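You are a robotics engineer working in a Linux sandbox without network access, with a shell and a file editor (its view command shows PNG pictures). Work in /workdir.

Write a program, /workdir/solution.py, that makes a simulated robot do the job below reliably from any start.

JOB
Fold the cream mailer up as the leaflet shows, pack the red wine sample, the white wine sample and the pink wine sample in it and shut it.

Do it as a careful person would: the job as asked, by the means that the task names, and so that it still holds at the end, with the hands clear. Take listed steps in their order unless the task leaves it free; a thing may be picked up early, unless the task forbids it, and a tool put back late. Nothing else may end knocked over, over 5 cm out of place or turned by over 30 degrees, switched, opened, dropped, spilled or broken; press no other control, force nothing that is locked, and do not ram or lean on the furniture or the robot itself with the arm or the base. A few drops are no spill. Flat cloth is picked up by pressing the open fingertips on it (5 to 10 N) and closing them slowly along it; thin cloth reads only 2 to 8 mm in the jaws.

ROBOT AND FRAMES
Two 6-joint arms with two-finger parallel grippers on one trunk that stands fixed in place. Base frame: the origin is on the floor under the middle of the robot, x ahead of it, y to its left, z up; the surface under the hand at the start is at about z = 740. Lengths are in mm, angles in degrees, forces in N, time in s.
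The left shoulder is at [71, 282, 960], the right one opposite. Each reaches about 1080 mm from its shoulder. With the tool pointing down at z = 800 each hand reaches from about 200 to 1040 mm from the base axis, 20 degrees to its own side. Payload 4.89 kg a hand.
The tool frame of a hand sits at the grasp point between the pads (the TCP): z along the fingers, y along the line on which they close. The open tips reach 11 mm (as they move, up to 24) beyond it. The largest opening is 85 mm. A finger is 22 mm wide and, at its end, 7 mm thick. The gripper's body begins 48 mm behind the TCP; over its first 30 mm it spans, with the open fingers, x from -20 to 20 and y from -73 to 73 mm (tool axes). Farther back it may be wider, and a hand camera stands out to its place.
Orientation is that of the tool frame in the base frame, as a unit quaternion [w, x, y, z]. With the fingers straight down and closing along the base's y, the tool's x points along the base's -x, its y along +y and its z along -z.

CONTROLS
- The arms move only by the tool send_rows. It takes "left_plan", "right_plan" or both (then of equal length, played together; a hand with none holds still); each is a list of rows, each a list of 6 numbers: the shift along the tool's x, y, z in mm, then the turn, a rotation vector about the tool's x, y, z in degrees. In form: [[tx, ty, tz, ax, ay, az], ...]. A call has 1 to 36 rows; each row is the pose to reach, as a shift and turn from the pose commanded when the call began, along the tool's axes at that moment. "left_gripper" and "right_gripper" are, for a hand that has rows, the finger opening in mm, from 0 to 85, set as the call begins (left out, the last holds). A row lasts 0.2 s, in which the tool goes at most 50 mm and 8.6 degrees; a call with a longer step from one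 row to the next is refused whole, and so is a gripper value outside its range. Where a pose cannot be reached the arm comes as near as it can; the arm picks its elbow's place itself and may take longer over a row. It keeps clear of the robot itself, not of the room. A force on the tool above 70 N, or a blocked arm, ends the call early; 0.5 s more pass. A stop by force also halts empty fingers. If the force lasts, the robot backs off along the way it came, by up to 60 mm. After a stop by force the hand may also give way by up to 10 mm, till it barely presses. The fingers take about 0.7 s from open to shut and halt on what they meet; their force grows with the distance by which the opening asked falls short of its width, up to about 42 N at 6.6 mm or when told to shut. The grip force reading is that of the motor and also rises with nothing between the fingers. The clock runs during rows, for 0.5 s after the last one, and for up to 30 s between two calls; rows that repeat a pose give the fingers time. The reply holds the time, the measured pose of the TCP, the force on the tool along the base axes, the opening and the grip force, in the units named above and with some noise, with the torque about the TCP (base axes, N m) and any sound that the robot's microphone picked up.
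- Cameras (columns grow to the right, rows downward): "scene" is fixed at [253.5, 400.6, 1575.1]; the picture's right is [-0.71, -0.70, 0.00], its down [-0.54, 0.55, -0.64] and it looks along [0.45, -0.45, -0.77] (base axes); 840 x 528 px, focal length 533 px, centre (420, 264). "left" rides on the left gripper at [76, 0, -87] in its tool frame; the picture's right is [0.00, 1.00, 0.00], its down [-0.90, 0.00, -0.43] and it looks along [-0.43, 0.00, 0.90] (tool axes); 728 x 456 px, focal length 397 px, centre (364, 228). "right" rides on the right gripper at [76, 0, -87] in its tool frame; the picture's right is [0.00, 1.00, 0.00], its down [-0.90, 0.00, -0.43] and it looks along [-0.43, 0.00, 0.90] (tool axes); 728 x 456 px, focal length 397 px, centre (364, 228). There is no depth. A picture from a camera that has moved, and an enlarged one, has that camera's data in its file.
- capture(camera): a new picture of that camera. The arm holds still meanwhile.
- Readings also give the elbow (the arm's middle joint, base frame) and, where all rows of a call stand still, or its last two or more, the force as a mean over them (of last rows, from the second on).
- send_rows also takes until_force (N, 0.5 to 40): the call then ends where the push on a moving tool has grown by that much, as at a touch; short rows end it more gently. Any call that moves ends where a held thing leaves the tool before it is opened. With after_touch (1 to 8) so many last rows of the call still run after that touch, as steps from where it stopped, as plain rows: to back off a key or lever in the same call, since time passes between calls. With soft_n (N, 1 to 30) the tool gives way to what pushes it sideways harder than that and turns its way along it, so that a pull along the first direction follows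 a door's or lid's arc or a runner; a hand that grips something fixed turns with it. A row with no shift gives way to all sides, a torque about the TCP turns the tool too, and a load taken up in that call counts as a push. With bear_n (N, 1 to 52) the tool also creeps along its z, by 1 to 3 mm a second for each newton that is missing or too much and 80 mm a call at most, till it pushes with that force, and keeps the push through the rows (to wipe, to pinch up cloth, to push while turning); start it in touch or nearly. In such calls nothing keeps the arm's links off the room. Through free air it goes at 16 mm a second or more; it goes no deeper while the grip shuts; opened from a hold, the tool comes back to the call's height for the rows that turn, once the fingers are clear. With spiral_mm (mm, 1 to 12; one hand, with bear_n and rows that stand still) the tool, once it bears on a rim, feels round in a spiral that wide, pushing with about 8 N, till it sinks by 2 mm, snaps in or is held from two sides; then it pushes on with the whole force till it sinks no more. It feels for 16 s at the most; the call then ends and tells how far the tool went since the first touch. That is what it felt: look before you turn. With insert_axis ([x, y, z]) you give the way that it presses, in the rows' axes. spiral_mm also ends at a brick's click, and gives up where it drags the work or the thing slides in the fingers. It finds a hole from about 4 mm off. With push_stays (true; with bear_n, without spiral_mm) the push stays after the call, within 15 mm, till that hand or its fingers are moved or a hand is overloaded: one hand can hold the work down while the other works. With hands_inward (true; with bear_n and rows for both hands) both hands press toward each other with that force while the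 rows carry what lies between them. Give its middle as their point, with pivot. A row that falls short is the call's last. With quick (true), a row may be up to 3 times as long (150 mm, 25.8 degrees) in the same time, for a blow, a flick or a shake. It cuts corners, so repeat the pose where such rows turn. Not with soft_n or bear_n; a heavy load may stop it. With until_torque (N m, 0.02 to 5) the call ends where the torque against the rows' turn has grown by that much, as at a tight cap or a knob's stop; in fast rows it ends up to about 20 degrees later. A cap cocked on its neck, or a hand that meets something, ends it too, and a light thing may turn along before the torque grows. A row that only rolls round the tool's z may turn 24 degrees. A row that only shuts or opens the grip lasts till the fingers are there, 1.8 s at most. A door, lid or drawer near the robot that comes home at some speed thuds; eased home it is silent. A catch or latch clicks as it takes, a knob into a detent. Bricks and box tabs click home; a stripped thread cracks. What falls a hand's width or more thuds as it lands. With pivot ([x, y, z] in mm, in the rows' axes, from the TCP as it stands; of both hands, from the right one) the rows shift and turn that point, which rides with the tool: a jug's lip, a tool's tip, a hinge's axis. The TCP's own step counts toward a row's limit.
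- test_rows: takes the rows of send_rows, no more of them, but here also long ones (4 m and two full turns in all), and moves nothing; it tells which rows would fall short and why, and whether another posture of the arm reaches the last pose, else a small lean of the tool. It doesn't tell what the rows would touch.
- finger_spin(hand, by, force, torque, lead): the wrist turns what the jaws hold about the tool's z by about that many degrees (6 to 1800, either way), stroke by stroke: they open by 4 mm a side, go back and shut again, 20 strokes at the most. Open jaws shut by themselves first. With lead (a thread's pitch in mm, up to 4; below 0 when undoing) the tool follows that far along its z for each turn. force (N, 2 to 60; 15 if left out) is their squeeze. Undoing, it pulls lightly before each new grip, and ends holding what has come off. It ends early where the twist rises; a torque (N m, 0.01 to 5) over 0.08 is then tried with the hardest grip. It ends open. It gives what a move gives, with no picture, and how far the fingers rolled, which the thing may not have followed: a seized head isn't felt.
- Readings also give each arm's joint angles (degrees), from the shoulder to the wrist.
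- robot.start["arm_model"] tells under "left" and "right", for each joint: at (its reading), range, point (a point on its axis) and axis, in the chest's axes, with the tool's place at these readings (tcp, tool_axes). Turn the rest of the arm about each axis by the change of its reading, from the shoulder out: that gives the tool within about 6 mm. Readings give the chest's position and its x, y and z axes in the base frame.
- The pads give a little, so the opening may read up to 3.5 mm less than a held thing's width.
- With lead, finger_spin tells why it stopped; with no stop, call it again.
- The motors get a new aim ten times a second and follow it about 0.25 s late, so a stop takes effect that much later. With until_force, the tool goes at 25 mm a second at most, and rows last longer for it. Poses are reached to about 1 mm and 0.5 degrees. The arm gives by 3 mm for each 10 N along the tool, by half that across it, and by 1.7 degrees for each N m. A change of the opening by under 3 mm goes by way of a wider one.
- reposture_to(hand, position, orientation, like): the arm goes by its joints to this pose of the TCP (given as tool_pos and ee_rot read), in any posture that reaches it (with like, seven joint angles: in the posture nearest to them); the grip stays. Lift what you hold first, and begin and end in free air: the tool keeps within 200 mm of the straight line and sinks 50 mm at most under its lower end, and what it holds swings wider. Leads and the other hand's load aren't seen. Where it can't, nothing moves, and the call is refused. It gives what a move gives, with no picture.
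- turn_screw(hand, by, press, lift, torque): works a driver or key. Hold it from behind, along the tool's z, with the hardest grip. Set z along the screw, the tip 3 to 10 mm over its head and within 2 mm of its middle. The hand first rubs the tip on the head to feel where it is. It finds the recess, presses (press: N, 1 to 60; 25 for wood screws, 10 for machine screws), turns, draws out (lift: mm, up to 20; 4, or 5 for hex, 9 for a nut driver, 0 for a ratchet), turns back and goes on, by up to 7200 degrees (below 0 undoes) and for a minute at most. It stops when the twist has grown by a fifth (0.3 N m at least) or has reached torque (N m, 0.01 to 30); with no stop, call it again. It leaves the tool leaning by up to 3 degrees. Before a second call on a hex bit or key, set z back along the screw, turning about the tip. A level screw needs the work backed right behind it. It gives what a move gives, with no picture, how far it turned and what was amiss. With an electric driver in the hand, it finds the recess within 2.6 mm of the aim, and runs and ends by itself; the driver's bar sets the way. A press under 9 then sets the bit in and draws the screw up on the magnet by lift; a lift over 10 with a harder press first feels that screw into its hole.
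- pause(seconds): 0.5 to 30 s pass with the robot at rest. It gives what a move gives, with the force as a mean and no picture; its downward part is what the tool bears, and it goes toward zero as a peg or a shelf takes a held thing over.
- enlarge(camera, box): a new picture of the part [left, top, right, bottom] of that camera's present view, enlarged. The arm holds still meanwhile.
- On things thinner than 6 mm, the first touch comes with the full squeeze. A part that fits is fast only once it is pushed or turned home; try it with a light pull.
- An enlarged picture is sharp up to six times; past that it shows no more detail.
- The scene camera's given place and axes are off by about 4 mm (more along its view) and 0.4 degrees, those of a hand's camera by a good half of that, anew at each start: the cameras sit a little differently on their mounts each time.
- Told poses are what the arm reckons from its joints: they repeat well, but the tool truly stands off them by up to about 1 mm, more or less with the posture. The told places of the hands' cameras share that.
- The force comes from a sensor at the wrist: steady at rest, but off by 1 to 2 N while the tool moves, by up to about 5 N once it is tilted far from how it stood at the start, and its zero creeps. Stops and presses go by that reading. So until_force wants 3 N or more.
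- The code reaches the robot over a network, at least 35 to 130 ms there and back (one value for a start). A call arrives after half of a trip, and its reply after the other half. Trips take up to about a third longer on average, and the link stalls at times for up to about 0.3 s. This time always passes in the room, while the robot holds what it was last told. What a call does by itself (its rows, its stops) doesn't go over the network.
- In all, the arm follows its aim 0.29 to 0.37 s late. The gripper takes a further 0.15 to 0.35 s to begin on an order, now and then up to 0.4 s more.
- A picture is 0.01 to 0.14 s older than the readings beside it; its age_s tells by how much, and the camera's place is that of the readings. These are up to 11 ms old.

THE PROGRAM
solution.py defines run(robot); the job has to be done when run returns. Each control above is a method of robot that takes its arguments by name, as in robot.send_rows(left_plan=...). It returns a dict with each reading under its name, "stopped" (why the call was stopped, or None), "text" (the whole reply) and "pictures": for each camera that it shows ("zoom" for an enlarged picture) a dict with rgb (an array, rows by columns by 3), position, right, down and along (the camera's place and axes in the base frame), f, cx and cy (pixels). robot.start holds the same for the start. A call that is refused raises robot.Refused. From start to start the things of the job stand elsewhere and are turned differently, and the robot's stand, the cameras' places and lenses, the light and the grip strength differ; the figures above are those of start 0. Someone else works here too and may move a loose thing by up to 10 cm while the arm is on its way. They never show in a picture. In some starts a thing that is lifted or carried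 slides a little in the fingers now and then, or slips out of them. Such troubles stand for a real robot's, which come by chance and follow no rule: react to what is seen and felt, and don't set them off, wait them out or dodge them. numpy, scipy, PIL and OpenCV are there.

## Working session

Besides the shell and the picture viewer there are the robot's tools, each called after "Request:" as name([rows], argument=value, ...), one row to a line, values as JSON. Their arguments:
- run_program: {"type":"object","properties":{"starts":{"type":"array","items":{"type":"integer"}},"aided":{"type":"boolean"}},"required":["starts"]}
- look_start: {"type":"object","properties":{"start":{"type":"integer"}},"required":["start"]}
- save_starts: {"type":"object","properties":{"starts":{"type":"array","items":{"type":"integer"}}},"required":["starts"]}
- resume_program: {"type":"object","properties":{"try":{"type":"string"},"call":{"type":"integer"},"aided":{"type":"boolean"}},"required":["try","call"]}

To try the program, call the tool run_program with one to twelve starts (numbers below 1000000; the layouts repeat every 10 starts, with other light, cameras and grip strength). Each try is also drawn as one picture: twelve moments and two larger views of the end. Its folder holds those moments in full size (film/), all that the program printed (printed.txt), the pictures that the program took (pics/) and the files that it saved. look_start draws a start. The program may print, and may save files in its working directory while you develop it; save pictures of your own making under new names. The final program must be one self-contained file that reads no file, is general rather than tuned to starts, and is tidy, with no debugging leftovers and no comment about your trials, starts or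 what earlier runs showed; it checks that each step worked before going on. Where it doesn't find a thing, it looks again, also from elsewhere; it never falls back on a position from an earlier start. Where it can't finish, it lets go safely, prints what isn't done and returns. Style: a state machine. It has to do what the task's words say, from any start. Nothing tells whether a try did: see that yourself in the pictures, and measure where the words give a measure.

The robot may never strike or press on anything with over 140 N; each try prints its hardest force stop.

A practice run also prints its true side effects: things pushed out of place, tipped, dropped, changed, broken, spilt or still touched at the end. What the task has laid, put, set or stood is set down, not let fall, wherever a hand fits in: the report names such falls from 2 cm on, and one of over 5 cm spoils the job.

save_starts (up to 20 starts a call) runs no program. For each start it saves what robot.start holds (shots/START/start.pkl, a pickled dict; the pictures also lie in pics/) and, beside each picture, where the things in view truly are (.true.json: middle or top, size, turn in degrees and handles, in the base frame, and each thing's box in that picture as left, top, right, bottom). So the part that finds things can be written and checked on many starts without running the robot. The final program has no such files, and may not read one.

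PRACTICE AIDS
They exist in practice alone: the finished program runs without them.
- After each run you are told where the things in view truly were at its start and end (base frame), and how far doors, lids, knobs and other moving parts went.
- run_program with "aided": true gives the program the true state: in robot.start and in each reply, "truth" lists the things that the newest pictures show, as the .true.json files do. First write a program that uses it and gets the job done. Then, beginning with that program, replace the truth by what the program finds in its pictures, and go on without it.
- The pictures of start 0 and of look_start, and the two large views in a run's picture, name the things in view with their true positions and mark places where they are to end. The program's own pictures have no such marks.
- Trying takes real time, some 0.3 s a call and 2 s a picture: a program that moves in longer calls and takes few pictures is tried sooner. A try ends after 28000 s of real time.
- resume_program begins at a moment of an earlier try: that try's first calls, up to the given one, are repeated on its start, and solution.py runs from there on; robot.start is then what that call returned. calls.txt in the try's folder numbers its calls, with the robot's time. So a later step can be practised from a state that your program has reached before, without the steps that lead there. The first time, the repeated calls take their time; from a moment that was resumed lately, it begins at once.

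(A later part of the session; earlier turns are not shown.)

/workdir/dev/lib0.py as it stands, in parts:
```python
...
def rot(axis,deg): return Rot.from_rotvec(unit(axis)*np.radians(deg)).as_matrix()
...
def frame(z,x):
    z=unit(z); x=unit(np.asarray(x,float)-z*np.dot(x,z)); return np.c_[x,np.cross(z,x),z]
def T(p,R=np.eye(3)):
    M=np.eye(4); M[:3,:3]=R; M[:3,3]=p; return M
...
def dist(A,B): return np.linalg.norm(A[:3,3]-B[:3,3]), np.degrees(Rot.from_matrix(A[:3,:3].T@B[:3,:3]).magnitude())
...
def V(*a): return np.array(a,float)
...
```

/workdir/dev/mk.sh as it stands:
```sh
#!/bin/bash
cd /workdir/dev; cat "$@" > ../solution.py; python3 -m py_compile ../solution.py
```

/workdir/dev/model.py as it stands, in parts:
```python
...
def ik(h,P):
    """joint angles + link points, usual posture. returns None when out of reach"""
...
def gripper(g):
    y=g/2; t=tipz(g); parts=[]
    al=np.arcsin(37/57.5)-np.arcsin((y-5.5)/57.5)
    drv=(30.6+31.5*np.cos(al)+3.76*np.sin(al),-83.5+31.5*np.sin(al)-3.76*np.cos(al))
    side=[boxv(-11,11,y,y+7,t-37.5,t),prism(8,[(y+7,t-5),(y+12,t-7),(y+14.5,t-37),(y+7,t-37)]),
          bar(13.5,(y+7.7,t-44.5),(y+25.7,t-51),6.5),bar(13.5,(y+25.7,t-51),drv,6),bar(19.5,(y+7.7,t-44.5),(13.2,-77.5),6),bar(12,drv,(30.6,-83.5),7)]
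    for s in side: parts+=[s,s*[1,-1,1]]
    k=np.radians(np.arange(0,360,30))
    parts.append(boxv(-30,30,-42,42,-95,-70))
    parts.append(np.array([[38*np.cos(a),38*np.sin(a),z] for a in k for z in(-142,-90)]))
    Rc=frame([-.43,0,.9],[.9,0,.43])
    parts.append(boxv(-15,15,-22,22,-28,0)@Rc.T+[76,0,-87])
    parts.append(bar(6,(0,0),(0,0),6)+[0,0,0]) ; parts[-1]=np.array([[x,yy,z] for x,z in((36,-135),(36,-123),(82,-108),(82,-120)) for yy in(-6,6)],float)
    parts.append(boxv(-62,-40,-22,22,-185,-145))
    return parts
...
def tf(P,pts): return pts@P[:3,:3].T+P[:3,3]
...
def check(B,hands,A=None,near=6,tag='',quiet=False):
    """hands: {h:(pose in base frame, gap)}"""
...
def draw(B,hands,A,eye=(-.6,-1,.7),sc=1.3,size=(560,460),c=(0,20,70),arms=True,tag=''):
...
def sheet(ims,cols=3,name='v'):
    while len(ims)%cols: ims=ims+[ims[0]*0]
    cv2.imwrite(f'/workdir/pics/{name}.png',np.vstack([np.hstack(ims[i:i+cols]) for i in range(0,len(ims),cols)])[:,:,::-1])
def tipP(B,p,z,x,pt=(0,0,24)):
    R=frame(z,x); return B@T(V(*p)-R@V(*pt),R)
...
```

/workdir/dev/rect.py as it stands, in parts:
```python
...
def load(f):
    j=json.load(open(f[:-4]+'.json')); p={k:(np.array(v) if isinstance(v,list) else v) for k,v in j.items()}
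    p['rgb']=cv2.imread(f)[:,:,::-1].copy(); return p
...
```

```bash
cd /workdir; python3 - <<'E'
import pickle
s=pickle.load(open('shots/3/start.pkl','rb'))
for h in('left','right'):
    print(h); 
    m=s['arm_model'][h]
    for k,v in m.items():
        if isinstance(v,list) and isinstance(v[0],dict):
            for j in v: print('  ',j)
        else: print('  ',k,v)
E
cat runs/012_start3/printed.txt | cut -c1-220; cat runs/012_start3/calls.txt | cut -c1-200 | head -20
```

```text
left
   at [-3.74, 2.63, 0.0, 109.13, 111.73, 89.98, -3.72]
   range [[-170.0, 170.0], [-95.0, 112.0], [0.0, 0.0], [2.0, 164.0], [-66.0, 273.0], [-170.0, 170.0], [-175.0, 175.0]]
   point [[60.0, 420.0, 0.0], [69.0, 282.3, 0.0], [69.0, 282.3, 0.0], [79.9, 414.3, 424.6], [443.2, 438.1, 279.3], [451.5, 311.3, 279.3], [551.3, 317.8, 179.2]]
   axis [[0.0, 0.0, -1.0], [-0.0653, 0.9979, 0.0], [0.0, 0.0, 0.0], [-0.0653, 0.9979, 0.0], [0.0653, -0.9979, 0.0], [0.9979, 0.0653, -0.0004], [0.0004, 0.0004, 1.0]]
   slides [False, False, False, False, False, False, False]
   tcp [551.2, 317.8, 37.2]
   tool_axes [[-1.0, -0.0003, 0.0004], [-0.0003, 1.0, -0.0004], [-0.0004, -0.0004, -1.0]]
right
   at [10.43, 13.39, 0.0, 86.03, 99.43, 89.97, 10.47]
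   range [[-170.0, 170.0], [-95.0, 112.0], [0.0, 0.0], [2.0, 164.0], [-66.0, 273.0], [-170.0, 170.0], [-175.0, 175.0]]
   point [[60.0, -420.0, 0.0], [35.0, -284.3, 0.0], [35.0, -284.3, 0.0], [155.5, -395.3, 413.5], [535.8, -325.3, 349.3], [512.9, -200.4, 349.3], [611.2, -182.2, 249.4]]
   axis [[0.0, 0.0, 1.0], [-0.181, 0.9835, 0.0], [0.0, 0.0, 0.0], [-0.181, 0.9835, 0.0], [0.181, -0.9835, 0.0], [-0.9835, -0.181, -0.0002], [0.0001, 0.0006, -1.0]]
   slides [False, False, False, False, False, False, False]
   tcp [611.2, -182.2, 107.3]
   tool_axes [[-1.0, 0.0007, -0.0001], [0.0007, 1.0, 0.0006], [0.0001, 0.0006, -1.0]]
#1 t=4.5 (3)  | l tip[ -94.1 -104.3  159.8] F[-1.3 -1.5  0.7] g85.2 e[0.3 0.3 0.3] | r tip[ 100.4 -125.   136. ] F[ 0.2 -0.3 -0.2] g0.0 e[-0.2  0.2  0. ] 
#2 t=8.0 (8)  | l tip[ -94.4 -104.7  159.6] F[-1.1 -0.6  0.5] g85.2 e[ 0.1 -0.1  0.1] | r tip[ 100.2 -125.   136.2] F[0.3 0.3 0.5] g40.0 e[-0.3  0.3  0.2] 
#3 t=11.5 (12)  | l tip[ -94.4 -104.7  159.6] F[-1.  -0.5  0.8] g85.2 e[ 0.1 -0.1  0.1] | r tip[  99.7 -125.2  136.3] F[-0.2  0.2 -0.2] g85.2 e[-0.8  0.1  0.3] 
#4 t=16.9 (17)  | l tip[-203.2   -0.3   48.2] F[-0.7 -0.2  0.6] g85.2 e[-0.2 -0.3 -0.6] | r tip[14.  -0.2 69.1] F[-0.6 -0.1  0.7] g80.3 e[-0.5 -0.2  0.3] 
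#5 t=18.1 (19)  | l tip[-203.1    0.2   -4.4] F[-0.5 -0.3  0.8] g85.2 e[-0.1  0.1 -0.2] | r tip[13.9  0.1  3.2] F[-0.2  0.2  0.9] g80.3 e[-0.6  0.1  0.4] 
#6 t=20.6 (22)  | l tip[-202.9   -0.5   -3.9] F[-0.6 -0.   0.7] g85.2 e[ 0.1 -0.6  0.3] | r tip[13.   0.5 -4.4] F[-0.8 -4.3 27.9] g84.3 e[0. 0. 0.] 
#7 t=22.4 (24)  | l tip[-201.9   -0.3  -11.3] F[-1.5  0.4  2. ] g85.2 e[ 0.2 -0.4  0.9] | r tip[13.   0.5 -4.4] F[-0.9 -3.7 28.1] g84.3 e[0.  0.1 0. ] 
#8 t=24.2 (27)  | l tip[-194.8   -0.5  -11.3] F[-6.8 -0.3  2.1] g85.6 e[-1.6 -0.6  0.9] | r tip[13.   0.5 -4.4] F[-0.6 -3.6 28. ] g84.3 e[0.  0.1 0. ] 
#9 t=27.5 (33)  | l tip[-164.6   -0.6   57.6] F[-0.8 -0.2  0. ] g85.2 e[0. 0. 0.] | r tip[13.1  0.5 -4.4] F[-0.7 -3.4 27.5] g84.3 e[0.1 0.1 0. ] 
#11 (35) LOOK  bw=0 fw=0 lbe=0 lfe=0 liw=0 low=0 lwt=-0 rbe=0 rfe=0 row=0 rwt=-0 ([714.0, 83.0, 741.0], -84.0, 0)
#12 t=29.5 (38)  | l tip[-189.7   -0.6   57.7] F[-0.3 -0.3  0.3] g85.2 e[-0.1  0.   0.1] | r tip[13.1  0.5 -4.4] F[-0.4 -3.4 27.8] g84.3 e[0.1 0.1 0. ] 
#13 (39) LOOK  bw=0 fw=0 lbe=0 lfe=0 liw=0 low=0 lwt=-0 rbe=0 rfe=0 row=0 rwt=-0 ([714.0, 83.0, 741.0], -84.0, 0)
#14 t=32.0 (43)  | l tip[-118.2   89.5   -1.4] F[-0.7  0.2  0.4] g85.2 e[ 0.7 -0.4 -0.2] | r tip[13.   0.6 -4.5] F[-0.  -4.2 28.4] g84.9 e[ 0.   0.2 -0.1] 
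#15 t=34.0 (47)  | l tip[-118.1   89.8  -10.9] F[-0.7  0.9  2.7] g85.2 e[-0.  -0.2  1.3] | r tip[13.1  0.6 -4.5] F[-0.5 -3.4 28.1] g84.3 e[ 0.1  0.2 -0.1] 
#16 t=35.8 (50)  | l tip[-111.4   90.2  -11.5] F[-8.3  0.4  2.7] g85.6 e[-2.3  0.2  0.7] | r tip[13.3  0.7 -4.6] F[-0.3 -3.5 27.7] g84.3 e[ 0.2  0.3 -0.1] 
#17 t=38.9 (55)  | l tip[-94.   79.9  28.7] F[-0.3  0.   0.6] g85.2 e[0. 0. 0.] | r tip[13.3  0.8 -4.6] F[-0.5 -2.9 28.3] g84.3 e[ 0.2  0.4 -0.1] 
#19 (58) LOOK  bw=0 fw=0 lbe=0 liw=0 llw=-0 low=0 lwt=-0 lid=-0 rbe=0 rfe=0 row=0 ([715.0, 83.0, 741.0], -84.0, 0)
#20 t=41.6 (61)  | l tip[-118.5   80.6   27.8] F[-0.6  0.3  0.6] g85.2 e[ 0.4  0.8 -0.9] | r tip[13.3  0.8 -4.6] F[-0.9 -3.2 28.4] g84.3 e[ 0.2  0.4 -0.1] 
#21 (62) LOOK  bw=0 fw=0 lbe=0 liw=0 llw=-0 low=0 lwt=-0 rbe=0 rfe=0 row=0 rwt=-0 ([715.0, 83.0, 741.0], -84.0, 0)
#22 (63) LOOK  bw=0 fw=0 lbe=0 lfe=0 liw=0 llw=-0 low=0 lwt=-0 lid=-0 rlw=0 row=0 ([715.0, 83.0, 741.0], -84.0, 0)
1 4.5 s send_rows
2 4.6 s capture
3 8.0 s send_rows
4 8.1 s capture
5 11.5 s send_rows
6 11.7 s capture
7 16.9 s send_rows
8 18.1 s send_rows
9 20.6 s send_rows
10 22.4 s send_rows
11 24.2 s send_rows
12 27.5 s send_rows
13 27.7 s capture
14 27.8 s capture
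15 29.5 s send_rows
16 29.6 s capture
17 32.0 s send_rows
18 34.0 s send_rows
19 35.8 s send_rows
20 38.9 s send_rows
```

```bash
cd /workdir/dev; sed -i 's/parts.append(boxv(-62,-40,-22,22,-185,-145))/parts.append(boxv(-60,-36,-18,18,-122,-80))/' model.py
cat > core.py <<'E'
import numpy as np
from scipy.spatial.transform import Rotation

X, Y, Z = np.eye(3)
LEFT, RIGHT = -1, 1
NAME = {LEFT: 'left', RIGHT: 'right'}
TABLE = 740.0
inv = np.linalg.inv


def vec(*a):
    return np.array(a, float)


def unit(v):
    v = np.asarray(v, float)
    return v / np.linalg.norm(v)


def sind(a):
    return np.sin(np.radians(a))


def cosd(a):
    return np.cos(np.radians(a))


def turn(axis, degrees):
    return Rotation.from_rotvec(unit(axis) * np.radians(degrees)).as_matrix()


def pose(position, rotation=np.eye(3)):
    matrix = np.eye(4)
    matrix[:3, :3], matrix[:3, 3] = rotation, position
    return matrix


def apply(matrix, points):
    return np.asarray(points, float) @ matrix[:3, :3].T + matrix[:3, 3]


def axes(z, x):
    """Tool axes with the fingers along z and the camera as nearly toward x as can be."""
    z = unit(z)
    x = unit(np.asarray(x, float) - z * np.dot(x, z))
    return np.c_[x, np.cross(z, x), z]


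def tip_length(gap):
    """How far the fingertips stand beyond the TCP at this opening."""
    return np.sqrt(57.5 ** 2 - (gap / 2 - 5.5) ** 2) - 33.0


def blend(a, b, share):
    """A pose between a and b, such that the fingertips keep to a straight line."""
    tip = vec(0, 0, 20)
    step = Rotation.from_matrix(a[:3, :3].T @ b[:3, :3]).as_rotvec() * share
    rotation = a[:3, :3] @ Rotation.from_rotvec(step).as_matrix()
    return pose(apply(a, tip) * (1 - share) + apply(b, tip) * share - rotation @ tip, rotation)


def apart(a, b):
    """Distance (mm) and angle (degrees) between two poses."""
    return (np.linalg.norm(a[:3, 3] - b[:3, 3]),
            np.degrees(Rotation.from_matrix(a[:3, :3].T @ b[:3, :3]).magnitude()))


class Setback(Exception):
    """A step did not come out as it should."""


class Arms:
    """Plays lists of tool poses (base frame) on one or both arms."""

    def __init__(self, robot):
        self.robot = robot
        self.reply = robot.start
        self.aim = {side: self.measured(side) for side in NAME}

    def read(self, side, what):
        return np.asarray(self.reply[f'{NAME[side]}_{what}'], float)

    def measured(self, side):
        w, x, y, z = self.read(side, 'ee_rot')
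        return pose(self.read(side, 'tool_pos'), Rotation.from_quat([x, y, z, w]).as_matrix())

    def steps(self, paths, speed):
        """Cuts the paths into rows of at most `speed` mm; waypoints are passed together."""
        now = {side: self.aim[side] for side in paths}
        rows = {side: [] for side in paths}
        for i in range(max(map(len, paths.values()))):
            goal = {side: path[min(i, len(path) - 1)] for side, path in paths.items()}
            gaps = np.array([apart(now[side], goal[side]) for side in paths])
            count = max(1, int(np.ceil((gaps / (speed, 8.0)).max() - 1e-6)))
            for side in paths:
                rows[side] += [blend(now[side], goal[side], (k + 1) / count) for k in range(count)]
            now = goal
        return rows

    def play(self, paths, grips=None, speed=42, rest=0, **options):
        rows = self.steps(paths, speed)
        rows = {side: r + r[-1:] * rest for side, r in rows.items()}
        for first in range(0, len(next(iter(rows.values()))), 36):
            call = dict(options)
            for side in rows:
                moves = [inv(self.aim[side]) @ p for p in rows[side][first:first + 36]]
                call[NAME[side] + '_plan'] = [
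                    [*map(float, m[:3, 3]), *map(float, Rotation.from_matrix(m[:3, :3]).as_rotvec(degrees=True))]
                    for m in moves]
                if first == 0 and side in (grips or {}):
                    call[NAME[side] + '_gripper'] = float(grips[side])
            self.reply = self.robot.send_rows(**call)
            cut_short = bool(self.reply['stopped']) or 'out of reach' in self.reply['text']
            for side in rows:
                exact = not cut_short and 'bear_n' not in options
                self.aim[side] = rows[side][first:first + 36][-1] if exact else self.measured(side)
            self.note()
            if cut_short:
                return False
        return True

    def note(self):
        pass

    def move(self, side, path, grip=None, **options):
        return self.play({side: path}, None if grip is None else {side: grip}, **options)

    def shifted(self, side, shift):
        return pose(shift) @ self.aim[side]

    def press(self, side, force, path=None, **options):
        """Bears straight down with this force, and keeps it up till the hand is moved again."""
        down = [float(c) for c in self.aim[side][:3, :3].T @ -Z]
        return self.move(side, path or [self.aim[side]] * 8, bear_n=force, insert_axis=down, push_stays=True, **options)
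E
cat > dbg.py <<'E'

import time, pickle
np.set_printoptions(precision=1, suppress=True, linewidth=250)
class Dbg(Arms):
    def __init__(s,robot):
        super().__init__(robot); s.truth={}; s.n=0; s.t0=time.time(); s.B=np.eye(4); s.log=[]; s.take(robot.start); s.tag=''
    def take(s,r):
        ab=lambda n:'base' if n=='cream mailer' else 'lid' if n=='cream mailer lid' else ''.join(w[0] for w in n.split()[2:]) if n.startswith('cream mailer ') else n.split()[0]
        s.fresh={ab(t['name']):t for t in r.get('truth') or []}; s.truth.update(s.fresh)
    def box(s):
        m=s.truth['base']; return pose([m['centre'][0],m['centre'][1],740],turn(Z,m['yaw']))
    def look(s,*cams,tag=''):
        F={}
        for c in cams:
            r=s.robot.capture(camera=NAME.get(c,c)); s.n+=1; s.take(r); F.update(s.fresh)
        b=F.get('base')
        print(f'#{s.n} LOOK',tag,' '.join(f"{n}={t['now']:.0f}" for n,t in sorted(F.items()) if 'now' in t), b and (b['centre'],b['yaw'],b['tilt']))
        s.log.append(dict(n=s.n,tag=tag,B=s.box() if 'base' in s.truth else s.B,A={n:t['now'] for n,t in s.truth.items() if 'now' in t},H={NAME[h]:(s.measured(h),float(s.read(h,'finger_gap'))) for h in NAME}))
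        if not hasattr(s.robot,'mock'): pickle.dump(s.log,open('log.pkl','wb'))
        return r
    def note(s):
        s.n+=1; r=s.reply
        if hasattr(s.robot,'mock'): return
        extra=[l for l in r['text'].split('\n') if not any(l.startswith(k) for k in('time_s','left_','right_','chest','left joints allow','right joints allow'))]
        Bi=inv(s.B); o=f"#{s.n} t={r['time_s']} ({time.time()-s.t0:.0f})"
        for h in NAME:
            P=s.measured(h); g=float(s.read(h,'finger_gap'))
            o+=f" | {NAME[h][0]}{apply(Bi@P,[0,0,tip_length(min(g,85))])} F{Bi[:3,:3]@s.read(h,'force')} g{g}"
        print(o,[e[:150] for e in extra] or '')
E
cat > mock.py <<'E'
"""kinematic stand-in for the robot: checks reach / clearances of every row"""
import sys, numpy as np, pickle
import model as M
from scipy.spatial.transform import Rotation as Rot
class Mock:
    mock=True
    class Refused(Exception): pass
    def __init__(s,B,verbose=True):
        s.B=B; s.P={'left':M.T([600,330,1000],M.frame(-M.Z,-M.X)),'right':M.T([600,-250,1040],M.frame(-M.Z,-M.X))}; s.g={'left':85,'right':85}
        s.t=0; s.n=0; s.A={}; s.verbose=verbose; s.q={h:M.ik(h,P)['q'] for h,P in s.P.items()}; s.ims=[]; s.start=s.reply()
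    def reply(s):
        r={'stopped':None,'text':'','time_s':s.t,'pictures':{}}
        for h,P in s.P.items():
            x,y,z,w=Rot.from_matrix(P[:3,:3]).as_quat()
            r.update({h+'_tool_pos':P[:3,3],h+'_ee_rot':[w,x,y,z],h+'_force':[0,0,0],h+'_finger_gap':s.g[h],h+'_finger_force':0})
        r['truth']=[{'name':'cream mailer','centre':list(s.B[:3,3]),'yaw':np.degrees(np.arctan2(s.B[1,0],s.B[0,0])),'tilt':0}]
        return r
    def capture(s,camera): s.n+=1; return s.reply()
    def send_rows(s,**k):
        s.n+=1; P0=dict(s.P); hs=[h for h in P0 if h+'_plan' in k]; N=len(k[hs[0]+'_plan'])
        for h in hs: s.g[h]=k.get(h+'_gripper',s.g[h])
        W=dict(D=0,q5=90,q6=0,dq=0,gg=999,aa=999,tab=999,arm=999,q3=0); bad=''
        for i in range(N):
            for h in hs:
                r=k[h+'_plan'][i]; P=P0[h]@M.T(r[:3],Rot.from_rotvec(r[3:],degrees=True).as_matrix())
                d,a=M.dist(s.P[h],P)
                if d>50 or a>8.6: bad+=' STEP'
                s.P[h]=P; K=M.ik(h,P); q=K['q']
                if not K['ok']: bad+=f' UNREACH{i}'
                W['D']=max(W['D'],K['D']); W['q5']=min(W['q5'],q[4],180-q[4]); W['q6']=max(W['q6'],abs(q[5])); W['q3']=max(W['q3'],q[2]); W['dq']=max(W['dq'],abs(q-s.q[h]).max()); s.q[h]=q
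                p=M.tf(P,np.vstack(M.gripper(s.g[h])[2:])); p=p[p[:,0]>s.edge-3]
                if len(p): W['tab']=min(W['tab'],p[:,2].min()-740)
                W['arm']=min(W['arm'],min([min(a[2],b[2])-r-740 for a,b,r in K['caps'] if max(a[0],b[0])+r>s.edge]+[999]))
            if i%3==0 or i==N-1:
                R=M.check(s.B,{h:(s.P[h],s.g[h]) for h in s.P},quiet=True); W['gg']=min(W['gg'],R['gg']); W['aa']=min(W['aa'],R['aa'])
        if 'bear_n' in k:
            for h in hs:
                z=M.tf(s.P[h],np.vstack(M.gripper(s.g[h])))[:,2].min()
                if z<760: s.P[h]=M.T([0,0,743-z])@s.P[h]
        s.t+=N*.2+.6
        warn=bad or W['D']>800 or W['q5']<15 or W['q6']>165 or W['dq']>20 or W['gg']<15 or W['aa']<15 or W['tab']<4 or W['arm']<25
        if s.verbose or warn: print(f"#{s.n} t={s.t:.0f} {'+'.join(hs)} {N}rows",' '.join(f'{a}={b:.0f}' for a,b in W.items()),'<<<<'+bad if warn else '')
        return s.reply()
E
```

```text
(no output)
```

```bash
cd /workdir/dev; ls -la; python3 -c "import core; print('ok')"; tail -5 mock.py; grep -n "60,-36" model.py
```

```text
total 76
drwxr-xr-x 2 agent agent 4096 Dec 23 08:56 .
drwxr-xr-x 8 agent agent 4096 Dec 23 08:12 ..
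-rw-r--r-- 1 agent agent 4749 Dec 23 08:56 core.py
-rw-r--r-- 1 agent agent 1848 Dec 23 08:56 dbg.py
-rw-r--r-- 1 agent agent 1209 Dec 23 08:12 e1.py
-rw-r--r-- 1 agent agent 1112 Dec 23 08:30 e2.py
-rw-r--r-- 1 agent agent 1538 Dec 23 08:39 e3.py
-rwxr-xr-x 1 agent agent  179 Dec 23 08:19 last.sh
-rw-r--r-- 1 agent agent 4265 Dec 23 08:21 lib0.py
-rwxr-xr-x 1 agent agent   93 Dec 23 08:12 mk.sh
-rw-r--r-- 1 agent agent 2770 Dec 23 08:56 mock.py
-rw-r--r-- 1 agent agent 8976 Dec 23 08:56 model.py
-rw-r--r-- 1 agent agent  599 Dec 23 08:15 mont.py
-rw-r--r-- 1 agent agent 1497 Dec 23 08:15 rect.py
-rw-r--r-- 1 agent agent  456 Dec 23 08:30 t.py
ok
                if z<760: s.P[h]=M.T([0,0,743-z])@s.P[h]
        s.t+=N*.2+.6
        warn=bad or W['D']>800 or W['q5']<15 or W['q6']>165 or W['dq']>20 or W['gg']<15 or W['aa']<15 or W['tab']<4 or W['arm']<25
        if s.verbose or warn: print(f"#{s.n} t={s.t:.0f} {'+'.join(hs)} {N}rows",' '.join(f'{a}={b:.0f}' for a,b in W.items()),'<<<<'+bad if warn else '')
        return s.reply()
45:    parts.append(boxv(-60,-36,-18,18,-122,-80))
```

```bash
cd /workdir/dev; cat > st.py <<'E'


HALF_WIDTH, HALF_LENGTH, WALL = 58.5, 103.2, 65.2   # creases of the floor; height of a wall
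SKIN = 1.5                                          # half the card's thickness
OVERHANG = 30.0


def tilted(elevation, heading):
    """A way of pointing: `elevation` below level, `heading` from +v toward -u."""
    return vec(-sind(heading) * cosd(elevation), cosd(heading) * cosd(elevation), -sind(elevation))


def swing(angle, radius):
    """Where the outer face of a panel is, `radius` from its crease: (outward, up)."""
    return vec(radius * cosd(angle) + SKIN * sind(angle), SKIN + radius * sind(angle) - SKIN * cosd(angle))


class Folding:
    def at(self, side, point, z, x, gap=0, corner=(0, 0)):
        """The tool pose that puts the fingertips at a point of the box; written for the right hand."""
        mirror = vec(side, 1, 1)
        rotation = axes(mirror * z, mirror * x)
        tip = vec(corner[0], side * corner[1], tip_length(gap))
        return self.box @ pose(mirror * point - rotation @ tip, rotation)

    def parked(self, side):
        return self.at(side, vec(270, -60, 210), -Z, -Y)

    def hold_pose(self, side, height, u=25, v=12, gap=50):
        return self.at(side, vec(u, v, height), tilted(84, 30), -Y, gap)

    def hold_floor(self, side):
        self.arms.move(side, [self.hold_pose(side, 130), self.hold_pose(side, 8)], grip=50)
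        self.arms.press(side, 26)

    def let_go(self, side):
        self.arms.move(side, [self.arms.shifted(side, 10 * Z), self.hold_pose(side, 130), self.parked(side)])

    def drag(self, side, goal):
        a = self.arms
        middle = (goal[:3, 0] + self.box[:3, 0])
        yaw = lambda m: np.degrees(np.arctan2(m[1, 0], m[0, 0]))
        total = (yaw(goal) - yaw(self.box) + 180) % 360 - 180
        x = turn(Z, -total / 2) @ -X
        spot = vec(0, 30, 0)
        above = lambda h: pose(apply(self.box, spot) + (h + tip_length(80)) * Z, axes(-Z, x))
        a.move(side, [above(120), above(8)], grip=80)
        a.press(side, 14)
        end = goal @ inv(self.box) @ a.aim[side]
        a.press(side, 14, [end], speed=12, rest=2)
        a.move(side, [a.shifted(side, 10 * Z), a.shifted(side, 150 * Z)])

    def under_front(self, u, out, up, elevation=15, heading=0):
        return self.at(LEFT, vec(u, -out, up), tilted(elevation, heading), -Z, corner=(-11, 0))

    def loosen_back(self):
        a = self.arms
        hold = lambda h: self.at(RIGHT, vec(15, 84, h), -Z, -Y, 80)
        lift = lambda angle: self.under_front(35, *(swing(angle, 165) - (HALF_WIDTH, 0)))
        a.play({RIGHT: [hold(120), hold(8)],
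                LEFT: [self.under_front(100, 190, 90), self.under_front(35, 160, -15)]}, {LEFT: 0, RIGHT: 80})
        a.press(RIGHT, 26)
        a.move(LEFT, [lift(-6)] + [lift(t) for t in range(0, 61, 5)], speed=18)
        a.look('scene', tag='loosened')
        a.move(LEFT, [lift(t) for t in range(50, 9, -10)] + [self.under_front(35, 170, 25)])

    def back_wall(self):
        a = self.arms
        hold = lambda v, h: self.at(LEFT, vec(5, v, h), tilted(31, 0), -Z, 70, (11, 0))
        aside = self.at(RIGHT, vec(200, 130, 160), tilted(50, 80), -Y)
        a.play({RIGHT: [a.shifted(RIGHT, 10 * Z), a.shifted(RIGHT, 140 * Z), aside],
                LEFT: [a.aim[LEFT], hold(-150, 130), hold(-5, 70)]}, {LEFT: 70})
        a.move(LEFT, [hold(-5, 8)], speed=15)
        a.press(LEFT, 30)
        a.look('scene', RIGHT, tag='held')

        def push(angle, radius, u=80, elevation=25, heading=90):
            out, up = swing(angle, radius)
            roll = min(angle, 90)
            return self.at(RIGHT, vec(u, HALF_WIDTH + out, up), tilted(elevation, heading),
                           vec(0, -sind(roll), cosd(roll)), corner=(11, 0))
        a.move(RIGHT, [push(30, 130, 200), push(12, 130, 175)], grip=0)
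        a.move(RIGHT, [push(12, 130)], speed=20)
        a.move(RIGHT, [push(t, 130, elevation=25 + max(0, t - 60) / 3, heading=90 + max(0, t - 50) / 3) for t in range(20, 101, 8)], speed=20)
        a.look('scene', tag='100')
        a.move(RIGHT, [push(98, 55, 80, 42, 105)] + [push(t, 55, 80, 42 + (t - 100) / 4, 105 - (t - 100) / 3) for t in (106, 114, 122, 130, 136, 140)], speed=12, rest=1)
        a.look('scene', tag='140')
        a.move(RIGHT, [push(t, 55, 80, 42, 105) for t in (120, 100, 80, 65)] + [push(65, 55, 200, 42, 105), aside], speed=25)
        a.look('scene', RIGHT, tag='back up')
        a.play({LEFT: [a.shifted(LEFT, 10 * Z), hold(-160, 50), self.under_front(60, 165, -15)], RIGHT: [a.aim[RIGHT], self.at(RIGHT, vec(230, 0, 160), tilted(70, 80), -Y)]}, {LEFT: 0})

    def front_wall(self):
        a = self.arms
        self.hold_floor(RIGHT)

        def push(angle):
            out, up = swing(angle, 53)
            share = np.clip((angle - 40) / 100, 0, 1)
            return self.under_front(60, HALF_WIDTH + out, up, 15 + 35 * share, 20 * share)
        a.move(LEFT, [push(t) for t in [-18, *range(0, 131, 10), 137, 142]], speed=15, rest=1)
        a.look('scene', RIGHT, tag='fw 140')
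        a.move(LEFT, [push(t) for t in (120, 100, 80, 60)] + [self.under_front(120, 140, 110, 40, 30)])
        a.look('scene', RIGHT, tag='front up')

    def ears(self, side):
        a = self.arms
        for end in (-1, 1):
            def push(angle, radius=42, rise=0):
                out, inward = swing(angle, radius) - (0, SKIN)
                lean = np.interp(angle, (0, 60, 150), (82, 82, 72))
                v = HALF_WIDTH + 33 * cosd(lean) - inward * sind(lean)
                up = SKIN + 33 * sind(lean) + inward * cosd(lean)
                normal = vec(-sind(angle), -end * cosd(angle), 0)
                heading = 90 + end * np.interp(angle, (0, 60, 150), (12, 0, -18))
                elevation = 35
                return self.at(side, vec(100 + out, end * v, up + rise) - normal * abs(normal[1]) * 11, tilted(elevation, heading), -Y)
            start = [push(-20, 110, 60), push(-20, 100), push(-20)]
            a.move(side, start, grip=0)
            a.move(side, [push(t) for t in range(0, 161, 10)], speed=10, rest=1)
            a.look('scene', -side, tag='ear pushed')
            a.move(side, [push(t) for t in (130, 100, 70)] + [push(50, 60), self.at(side, vec(200, 0, 90), tilted(35, 90), -Y)])
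            a.look(side, tag='ear')

    def outer_wall(self, side):
        a = self.arms

        def push(angle, v=-40):
            out, up = swing(angle, 105) + 9 * vec(sind(angle), -cosd(angle))
            return self.at(side, vec(HALF_LENGTH + out, v, up), tilted(12, 0), -Z)
        a.move(side, [self.at(side, vec(230, -110, 110), tilted(35, 45), -Z), push(-6, -100), push(-6)], grip=0)
        a.move(side, [push(t) for t in range(0, 97, 8)], speed=15, rest=1)
        a.look('scene', -side, tag='outer pushed')
        a.move(side, [push(t) for t in (80, 60, 40, 30)] + [push(30, -110)])
        a.look('scene', -side, tag='outer')

    def roll_wall(self, side):
        a = self.arms

        def finger(u, up, elevation=90, gap=45):
            """The inner finger's pad edge at (u, up)."""
            return self.at(side, vec(u, 0, up), tilted(elevation, 90), -Y, gap, (0, -gap / 2))

        def rising(angle):
            out, up = swing(angle, 115) + 7 * vec(sind(angle), -cosd(angle))
            return finger(HALF_LENGTH + out, up, 35)

        def over(angle):
            radius = 46
            return finger(HALF_LENGTH - radius * sind(angle) + 9 * cosd(angle),
                          WALL + SKIN + radius * cosd(angle) + 2 * sind(angle), 35 + 55 * angle / 90)
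        a.move(side, [finger(270, 130, 35), finger(250, 80, 35), rising(35)], grip=45)
        a.move(side, [rising(t) for t in range(45, 91, 9)] + [over(t) for t in range(0, 91, 10)], speed=12)
        a.look('scene', -side, tag='over')
        a.move(side, [finger(62, 55), finger(61, 24)], speed=6)
        a.look(-side, tag='down')
        for gap in (38, 31, 24, 17, 12, 0):
            a.move(side, [finger(106 - max(gap, 10), 24, 90, max(gap, 10))], grip=gap, rest=2)
            if gap in (24, 12, 0): a.look(-side, tag=f'gap {gap}')
        a.move(side, [a.aim[side]], grip=22, rest=3)
        a.move(side, [a.shifted(side, 70 * Z), self.parked(side)])
        a.look('scene', -side, tag='rolled')
E
cat > r1.py <<'E'
def run(robot):
    f=Folding(); a=f.arms=Dbg(robot); a.B=f.box=a.box()
    goal=pose([606+OVERHANG,60,740],turn(Z,-90))
    for i in range(2):
        f.drag(RIGHT,goal)
        if hasattr(robot,'mock'): robot.B=goal
        a.look(RIGHT,tag='dragged'); a.B=f.box=a.box()
    f.loosen_back(); f.back_wall(); a.B=f.box=a.box(); f.front_wall()
    if not hasattr(robot,'mock'): return
    f.ears(LEFT); a.move(LEFT,[f.parked(LEFT)]); f.let_go(RIGHT); f.hold_floor(LEFT); f.ears(RIGHT); f.outer_wall(RIGHT)
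    a.move(RIGHT,[f.parked(RIGHT)]); f.let_go(LEFT); f.hold_floor(RIGHT); f.outer_wall(LEFT); f.roll_wall(LEFT)
E
cat > tm.py <<'E'
import sys; sys.path.insert(0,'/workdir'); sys.path.insert(0,'/workdir/dev')
import numpy as np, solution as S, mock, model as M, pickle
y=float(sys.argv[1]) if len(sys.argv)>1 else 83
r=mock.Mock(M.T([714,y,740],M.rot(M.Z,-84)),verbose=len(sys.argv)>2); r.edge=606
logs=[]
old=S.Dbg.__init__
def init(s,robot): old(s,robot); logs.append(s.log)
S.Dbg.__init__=init
S.run(r); print('time',r.t); pickle.dump(logs[0],open('/workdir/dev/mocklog.pkl','wb'))
E
./mk.sh core.py dbg.py st.py r1.py; python3 tm.py 83 v | grep -v LOOK
```

```text
#1 t=3 right 13rows D=756 q5=90 q6=24 dq=9 gg=166 aa=170 tab=13 arm=120 q3=93 
#2 t=5 right 8rows D=741 q5=90 q6=24 dq=0 gg=215 aa=170 tab=13 arm=120 q3=50 
#3 t=8 right 9rows D=730 q5=90 q6=31 dq=4 gg=210 aa=159 tab=8 arm=115 q3=72 
#4 t=9 right 5rows D=688 q5=90 q6=31 dq=4 gg=142 aa=159 tab=18 arm=125 q3=72 
#6 t=11 right 4rows D=679 q5=90 q6=28 dq=4 gg=154 aa=159 tab=13 arm=120 q3=72 
#7 t=13 right 8rows D=663 q5=90 q6=28 dq=0 gg=209 aa=159 tab=13 arm=120 q3=72 
#8 t=14 right 3rows D=662 q5=90 q6=28 dq=0 gg=211 aa=159 tab=8 arm=115 q3=72 
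#9 t=16 right 5rows D=688 q5=90 q6=28 dq=4 gg=141 aa=159 tab=18 arm=125 q3=72 
#11 t=19 left+right 14rows D=713 q5=49 q6=28 dq=22 gg=150 aa=86 tab=13 arm=120 q3=151 <<<< UNREACH9
#12 t=21 right 8rows D=697 q5=90 q6=26 dq=0 gg=195 aa=86 tab=13 arm=120 q3=63 
#13 t=25 left 17rows D=430 q5=51 q6=13 dq=3 gg=26 aa=75 tab=142 arm=999 q3=124 
#15 t=27 left 7rows D=403 q5=48 q6=14 dq=4 gg=40 aa=72 tab=999 arm=999 q3=126 
#16 t=30 left+right 11rows D=719 q5=48 q6=26 dq=13 gg=156 aa=74 tab=18 arm=125 q3=133 
#17 t=32 left 5rows D=453 q5=65 q6=16 dq=2 gg=210 aa=271 tab=13 arm=999 q3=115 
#18 t=34 left 8rows D=453 q5=65 q6=16 dq=0 gg=235 aa=277 tab=13 arm=999 q3=113 
#21 t=37 right 12rows D=661 q5=26 q6=64 dq=8 gg=223 aa=280 tab=5 arm=45 q3=86 
#22 t=39 right 5rows D=675 q5=25 q6=80 dq=3 gg=172 aa=232 tab=5 arm=45 q3=72 
#23 t=43 right 17rows D=672 q5=25 q6=76 dq=9 gg=94 aa=150 tab=14 arm=54 q3=83 
#25 t=46 right 14rows D=611 q5=40 q6=11 dq=5 gg=41 aa=113 tab=36 arm=123 q3=97 
#27 t=50 right 16rows D=640 q5=43 q6=15 dq=11 gg=45 aa=133 tab=40 arm=115 q3=93 
#30 t=52 left+right 8rows D=588 q5=50 q6=24 dq=15 gg=238 aa=235 tab=32 arm=244 q3=131 
#31 t=54 right 9rows D=625 q5=74 q6=27 dq=6 gg=156 aa=112 tab=11 arm=127 q3=102 
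#32 t=57 right 8rows D=605 q5=90 q6=27 dq=0 gg=156 aa=120 tab=11 arm=127 q3=84 
#33 t=62 left 22rows D=412 q5=53 q6=11 dq=7 gg=29 aa=63 tab=27 arm=999 q3=132 
#36 t=65 left 12rows D=352 q5=67 q6=20 dq=14 gg=30 aa=71 tab=43 arm=999 q3=154 
#39 t=68 left 13rows D=323 q5=35 q6=30 dq=11 gg=128 aa=174 tab=999 arm=999 q3=154 
#40 t=72 left 19rows D=508 q5=35 q6=26 dq=5 gg=44 aa=87 tab=33 arm=89 q3=133 
#43 t=74 left 6rows D=497 q5=37 q6=31 dq=10 gg=49 aa=102 tab=34 arm=93 q3=116 
#45 t=76 left 7rows D=643 q5=40 q6=34 dq=12 gg=121 aa=181 tab=23 arm=82 q3=99 
#46 t=80 left 19rows D=603 q5=35 q6=29 dq=6 gg=37 aa=88 tab=26 arm=85 q3=114 
#49 t=82 left 6rows D=498 q5=35 q6=31 dq=16 gg=47 aa=103 tab=34 arm=93 q3=114 
#51 t=84 left 7rows D=480 q5=46 q6=26 dq=8 gg=167 aa=203 tab=103 arm=177 q3=111 
#52 t=87 right 11rows D=625 q5=89 q6=27 dq=5 gg=187 aa=204 tab=18 arm=135 q3=103 
#53 t=90 left 10rows D=560 q5=89 q6=18 dq=5 gg=183 aa=198 tab=11 arm=127 q3=107 
#54 t=92 left 8rows D=537 q5=89 q6=18 dq=0 gg=229 aa=202 tab=11 arm=127 q3=98 
#55 t=95 right 11rows D=478 q5=35 q6=13 dq=9 gg=129 aa=179 tab=250 arm=314 q3=137 
#56 t=99 right 19rows D=527 q5=35 q6=12 dq=6 gg=44 aa=87 tab=33 arm=89 q3=129 
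#59 t=101 right 6rows D=515 q5=35 q6=12 dq=11 gg=49 aa=102 tab=34 arm=93 q3=115 
#61 t=103 right 7rows D=634 q5=36 q6=21 dq=12 gg=122 aa=181 tab=23 arm=82 q3=101 
#62 t=107 right 19rows D=607 q5=35 q6=29 dq=6 gg=36 aa=88 tab=26 arm=66 q3=108 
#65 t=109 right 6rows D=504 q5=35 q6=24 dq=15 gg=47 aa=103 tab=34 arm=85 q3=110 
#67 t=113 right 19rows D=443 q5=38 q6=36 dq=19 gg=160 aa=180 tab=86 arm=150 q3=149 <<<< UNREACH14 UNREACH15 UNREACH16
#68 t=117 right 14rows D=449 q5=54 q6=9 dq=2 gg=56 aa=95 tab=999 arm=999 q3=120 
#71 t=119 right 6rows D=429 q5=57 q6=8 dq=6 gg=83 aa=117 tab=999 arm=999 q3=127 
#74 t=121 right 10rows D=510 q5=63 q6=14 dq=18 gg=176 aa=195 tab=304 arm=333 q3=139 
#75 t=124 left 11rows D=560 q5=89 q6=18 dq=5 gg=187 aa=204 tab=18 arm=135 q3=108 
#76 t=127 right 10rows D=625 q5=89 q6=27 dq=5 gg=183 aa=198 tab=11 arm=127 q3=101 
#77 t=129 right 8rows D=605 q5=90 q6=27 dq=0 gg=229 aa=202 tab=11 arm=127 q3=84 
#78 t=133 left 18rows D=440 q5=38 q6=65 dq=30 gg=170 aa=151 tab=300 arm=999 q3=155 <<<< UNREACH12 UNREACH13 UNREACH14 UNREACH15 UNREACH16 UNREACH17
#79 t=136 left 14rows D=379 q5=68 q6=5 dq=2 gg=56 aa=95 tab=999 arm=999 q3=131 <<<< UNREACH0 UNREACH1 UNREACH2 UNREACH3 UNREACH4 UNREACH5
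#82 t=138 left 6rows D=348 q5=73 q6=4 dq=6 gg=83 aa=117 tab=999 arm=999 q3=138 <<<< UNREACH2 UNREACH3 UNREACH4 UNREACH5
#85 t=142 left 16rows D=503 q5=39 q6=38 dq=20 gg=134 aa=173 tab=55 arm=130 q3=149 <<<< UNREACH0 UNREACH1
#86 t=147 left 22rows D=559 q5=36 q6=29 dq=6 gg=0 aa=-41 tab=63 arm=138 q3=110 <<<<
#89 t=149 left 9rows D=558 q5=90 q6=18 dq=1 gg=0 aa=-37 tab=29 arm=145 q3=95 <<<<
#91 t=151 left 3rows D=545 q5=90 q6=17 dq=1 gg=0 aa=-2 tab=29 arm=146 q3=96 <<<<
#92 t=152 left 3rows D=540 q5=90 q6=16 dq=1 gg=0 aa=8 tab=29 arm=147 q3=97 <<<<
#93 t=153 left 3rows D=535 q5=90 q6=15 dq=1 gg=0 aa=17 tab=29 arm=147 q3=98 <<<<
#95 t=154 left 3rows D=531 q5=90 q6=14 dq=1 gg=0 aa=27 tab=29 arm=147 q3=99 <<<<
#96 t=155 left 3rows D=527 q5=90 q6=13 dq=1 gg=0 aa=33 tab=29 arm=147 q3=100 <<<<
#98 t=157 left 3rows D=526 q5=90 q6=13 dq=0 gg=0 aa=39 tab=29 arm=147 q3=100 <<<<
#100 t=158 left 4rows D=526 q5=90 q6=13 dq=0 gg=1 aa=33 tab=29 arm=147 q3=100 <<<<
#101 t=160 left 8rows D=540 q5=90 q6=13 dq=4 gg=10 aa=18 tab=64 arm=182 q3=108 <<<<
time 160.19999999999996
```

```bash
cd /workdir/dev; python3 - <<'E'
s=open('st.py').read()
s=s.replace('''    def hold_pose(self, side, height, u=25, v=12, gap=50):
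        return self.at(side, vec(u, v, height), tilted(84, 30), -Y, gap)

    def hold_floor(self, side):
        self.arms.move(side, [self.hold_pose(side, 130), self.hold_pose(side, 8)], grip=50)
        self.arms.press(side, 26)

    def let_go(self, side):
        self.arms.move(side, [self.arms.shifted(side, 10 * Z), self.hold_pose(side, 130), self.parked(side)])
''','''    def hold_floor(self, side, lengthwise=False):
        if lengthwise:
            gap, hold = 50, lambda h: self.at(side, vec(30, 12, h), tilted(84, 30), -Y, 50)
        else:
            gap, hold = 32, lambda h: self.at(side, vec(42, 0, h), tilted(72, 90), X, 32, (11, 0))
        self.arms.move(side, [hold(130), hold(8)], grip=gap)
        self.arms.press(side, 26)

    def let_go(self, side):
        a = self.arms
        a.move(side, [a.shifted(side, 10 * Z), a.shifted(side, 125 * Z), self.parked(side)])
''')
s=s.replace("elevation=15, heading=0):","elevation=15, heading=30):")
s=s.replace("15 + 35 * share, 20 * share)","15 + 35 * share, 30)")
s=s.replace("self.under_front(100, 190, 90)","self.under_front(120, 150, 90, 35, 45)")
s=s.replace("self.under_front(35, 160, -15)","self.under_front(50, 155, -15)")
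s=s.replace("self.under_front(120, 140, 110, 40, 30)","self.under_front(140, 120, 110, 45, 60)")
s=s.replace("        self.hold_floor(RIGHT)\n","        self.hold_floor(RIGHT, lengthwise=True)\n")
s=s.replace("tilted(12, 0), -Z)","tilted(12, 35), -Z)").replace("vec(230, -110, 110), tilted(35, 45), -Z), push(-6, -100)","vec(230, -90, 90), tilted(35, 55), -Y - Z), push(-6, -85)").replace("push(30, -110)","push(30, -90)")
open('st.py','w').write(s)
E
./mk.sh core.py dbg.py st.py r1.py; for y in 83; do python3 tm.py $y | grep -v LOOK; done
cat > dr.py <<'E'
"""draw logged moments: dr.py logfile idx[:k=v,...] ..."""
import sys,pickle; from model import *
L=pickle.load(open(sys.argv[1],'rb')); ims=[]
if len(sys.argv)==2:
    for i,l in enumerate(L): print(i,l['n'],l['tag'])
    sys.exit()
for a in sys.argv[2:]:
    i,_,o=a.partition(':'); l=L[int(i)]; A=dict(l['A'])
    for kv in filter(None,o.split(',')): k,v=kv.split('='); A[k]=float(v)
    check(l['B'],l['H'],A,tag=l['tag'])
    ims+=[draw(l['B'],l['H'],A,tag=l['tag'],eye=e,arms=False,size=(460,380),sc=1.0) for e in((-.6,-1,.7),(1,0,0.001),(0.001,-1,0.001))]
sheet(ims)
E
python3 dr.py mocklog.pkl
```

```text
#11 t=19 left+right 13rows D=713 q5=47 q6=41 dq=25 gg=159 aa=141 tab=13 arm=120 q3=156 <<<< UNREACH10 UNREACH11 UNREACH12
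#13 t=25 left 16rows D=376 q5=71 q6=5 dq=3 gg=30 aa=78 tab=127 arm=999 q3=133 <<<< UNREACH0 UNREACH1 UNREACH2 UNREACH3 UNREACH4 UNREACH5 UNREACH6 UNREACH7
#15 t=27 left 7rows D=345 q5=72 q6=5 dq=5 gg=43 aa=102 tab=999 arm=999 q3=136 <<<< UNREACH3 UNREACH4 UNREACH5 UNREACH6
#16 t=30 left+right 12rows D=719 q5=50 q6=26 dq=17 gg=154 aa=130 tab=18 arm=125 q3=138 <<<< UNREACH0 UNREACH1
#30 t=52 left+right 10rows D=588 q5=50 q6=24 dq=16 gg=238 aa=256 tab=32 arm=244 q3=135 <<<< UNREACH7 UNREACH8 UNREACH9
#33 t=62 left 22rows D=362 q5=69 q6=15 dq=8 gg=40 aa=74 tab=27 arm=999 q3=137 <<<< UNREACH0 UNREACH1 UNREACH2 UNREACH3 UNREACH4 UNREACH5 UNREACH6 UNREACH7 UNREACH8 UNREACH9
#36 t=64 left 9rows D=333 q5=47 q6=68 dq=24 gg=44 aa=93 tab=999 arm=999 q3=148 <<<<
#67 t=113 right 13rows D=429 q5=37 q6=16 dq=21 gg=209 aa=248 tab=84 arm=147 q3=143 <<<< UNREACH10 UNREACH11 UNREACH12
#71 t=118 right 6rows D=368 q5=55 q6=8 dq=5 gg=134 aa=175 tab=999 arm=999 q3=133 <<<< UNREACH4 UNREACH5
#78 t=134 left 15rows D=443 q5=29 q6=45 dq=25 gg=223 aa=280 tab=288 arm=999 q3=149 <<<< UNREACH12 UNREACH13
#82 t=139 left 6rows D=334 q5=30 q6=21 dq=6 gg=135 aa=177 tab=999 arm=999 q3=139 <<<< UNREACH4 UNREACH5
#85 t=143 left 15rows D=503 q5=30 q6=38 dq=20 gg=180 aa=220 tab=55 arm=130 q3=145 <<<<
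#86 t=148 left 22rows D=559 q5=36 q6=29 dq=6 gg=1 aa=7 tab=63 arm=138 q3=110 <<<<
#89 t=150 left 9rows D=558 q5=90 q6=18 dq=1 gg=0 aa=8 tab=29 arm=145 q3=95 <<<<
#91 t=151 left 3rows D=545 q5=90 q6=17 dq=1 gg=1 aa=30 tab=29 arm=146 q3=96 <<<<
#92 t=153 left 3rows D=540 q5=90 q6=16 dq=1 gg=1 aa=40 tab=29 arm=147 q3=97 <<<<
#93 t=154 left 3rows D=535 q5=90 q6=15 dq=1 gg=12 aa=50 tab=29 arm=147 q3=98 <<<<
time 160.99999999999994
0 5 dragged
1 10 dragged
2 14 loosened
3 20 held
4 24 100
5 26 140
6 29 back up
7 35 fw 140
8 38 front up
9 42 ear pushed
10 44 ear
11 48 ear pushed
12 50 ear
13 58 ear pushed
14 60 ear
15 64 ear pushed
16 66 ear
17 70 outer pushed
18 73 outer
19 81 outer pushed
20 84 outer
21 88 over
22 90 down
23 94 gap 24
24 97 gap 12
25 99 gap 0
26 103 rolled
```

```bash
cd /workdir/dev; cat > t.py <<'E'
from model import *
def tilted(e,h): return V(-sind(h)*cosd(e),cosd(h)*cosd(e),-sind(e))
for name,p in (('front',(50,-150,-15)),('front',(50,-110,-15)),('side',(205,-70,-18))):
  for y0 in (-150,0,150):
    B=T([630,y0,740],rot(Z,-90)); print(name,p,y0,'rows: elev 15,25,35,45; cols heading 0,20,40,55,70,85,100 (q4/q5)')
    for e in (15,25,35,45):
        print('   ',' '.join('%4d/%2d'%tuple(ik('right',tipP(B,p,tilted(e,h),-Z))['q'][3:5]) for h in (0,20,40,55,70,85,100)))
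E
python3 t.py
```

```text
front (50, -150, -15) -150 rows: elev 15,25,35,45; cols heading 0,20,40,55,70,85,100 (q4/q5)
     285/113  -61/70  287/31  249/16  173/16  125/24  102/33
     274/110  286/72  274/39  240/27  188/25  144/30  118/37
     259/106  270/76  258/49  230/38  191/35  156/37  131/42
     241/103  249/79  238/58  217/49  189/45  162/45  141/49
front (50, -150, -15) 0 rows: elev 15,25,35,45; cols heading 0,20,40,55,70,85,100 (q4/q5)
     257/134  274/103  279/67  272/42  251/24  199/15  132/19
     243/129  261/102  266/69  257/48  235/32  195/25  149/26
     229/123  246/100  249/73  241/55  221/42  190/35  157/35
     214/117  228/98  230/76  223/62  207/51  184/46  160/45
front (50, -150, -15) 150 rows: elev 15,25,35,45; cols heading 0,20,40,55,70,85,100 (q4/q5)
     231/145  250/119  259/89  259/65  252/44  234/26  192/15
     216/139  237/116  247/89  246/68  237/48  218/34  183/25
     203/132  223/113  232/89  230/71  221/55  204/42  177/36
     190/124  207/108  215/89  213/74  205/61  191/52  170/46
front (50, -110, -15) -150 rows: elev 15,25,35,45; cols heading 0,20,40,55,70,85,100 (q4/q5)
     280/109  290/70  279/34  248/18  178/15  124/22   99/32
     268/107  277/72  265/42  235/28  187/25  143/29  115/36
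     253/104  261/75  248/50  223/39  188/35  154/36  128/42
     235/101  241/78  229/59  210/49  184/45  159/45  138/48
front (50, -110, -15) 0 rows: elev 15,25,35,45; cols heading 0,20,40,55,70,85,100 (q4/q5)
     255/130  270/99  273/65  265/41  244/24  194/15  127/19
     242/126  257/98  259/67  250/47  228/32  189/25  144/26
     227/121  242/97  243/71  234/54  214/41  184/35  152/35
     212/115  224/95  225/75  217/61  201/51  179/46  155/45
front (50, -110, -15) 150 rows: elev 15,25,35,45; cols heading 0,20,40,55,70,85,100 (q4/q5)
     231/142  248/116  256/85  255/63  246/42  228/25  184/15
     217/136  235/113  243/86  241/65  231/47  211/33  176/25
     203/129  221/110  228/86  226/69  216/53  198/42  171/35
     190/122  206/106  212/87  209/73  200/60  185/51  165/46
side (205, -70, -18) -150 rows: elev 15,25,35,45; cols heading 0,20,40,55,70,85,100 (q4/q5)
     291/73  282/36  236/16  162/16  118/25   96/34   82/44
     279/75  268/43  226/26  176/25  136/30  112/38   95/47
     262/78  252/51  217/37  180/35  148/37  124/43  108/50
     242/80  233/60  206/48  179/45  154/46  134/50  119/55
side (205, -70, -18) 0 rows: elev 15,25,35,45; cols heading 0,20,40,55,70,85,100 (q4/q5)
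     276/106  283/69  271/36  244/20  179/15  122/21   95/31
     263/104  269/71  257/42  229/29  184/25  140/28  112/35
     248/102  253/74  240/50  217/39  183/35  150/36  125/41
     230/99  234/78  223/59  204/49  180/45  155/45  134/48
side (205, -70, -18) 150 rows: elev 15,25,35,45; cols heading 0,20,40,55,70,85,100 (q4/q5)
     254/127  266/96  268/62  259/40  238/23  186/15  122/19
     240/123  253/95  254/65  244/46  221/31  183/25  139/27
     226/118  238/94  238/69  228/53  208/41  179/35  147/35
     211/112  221/93  220/73  211/60  195/50  173/45  150/45
```

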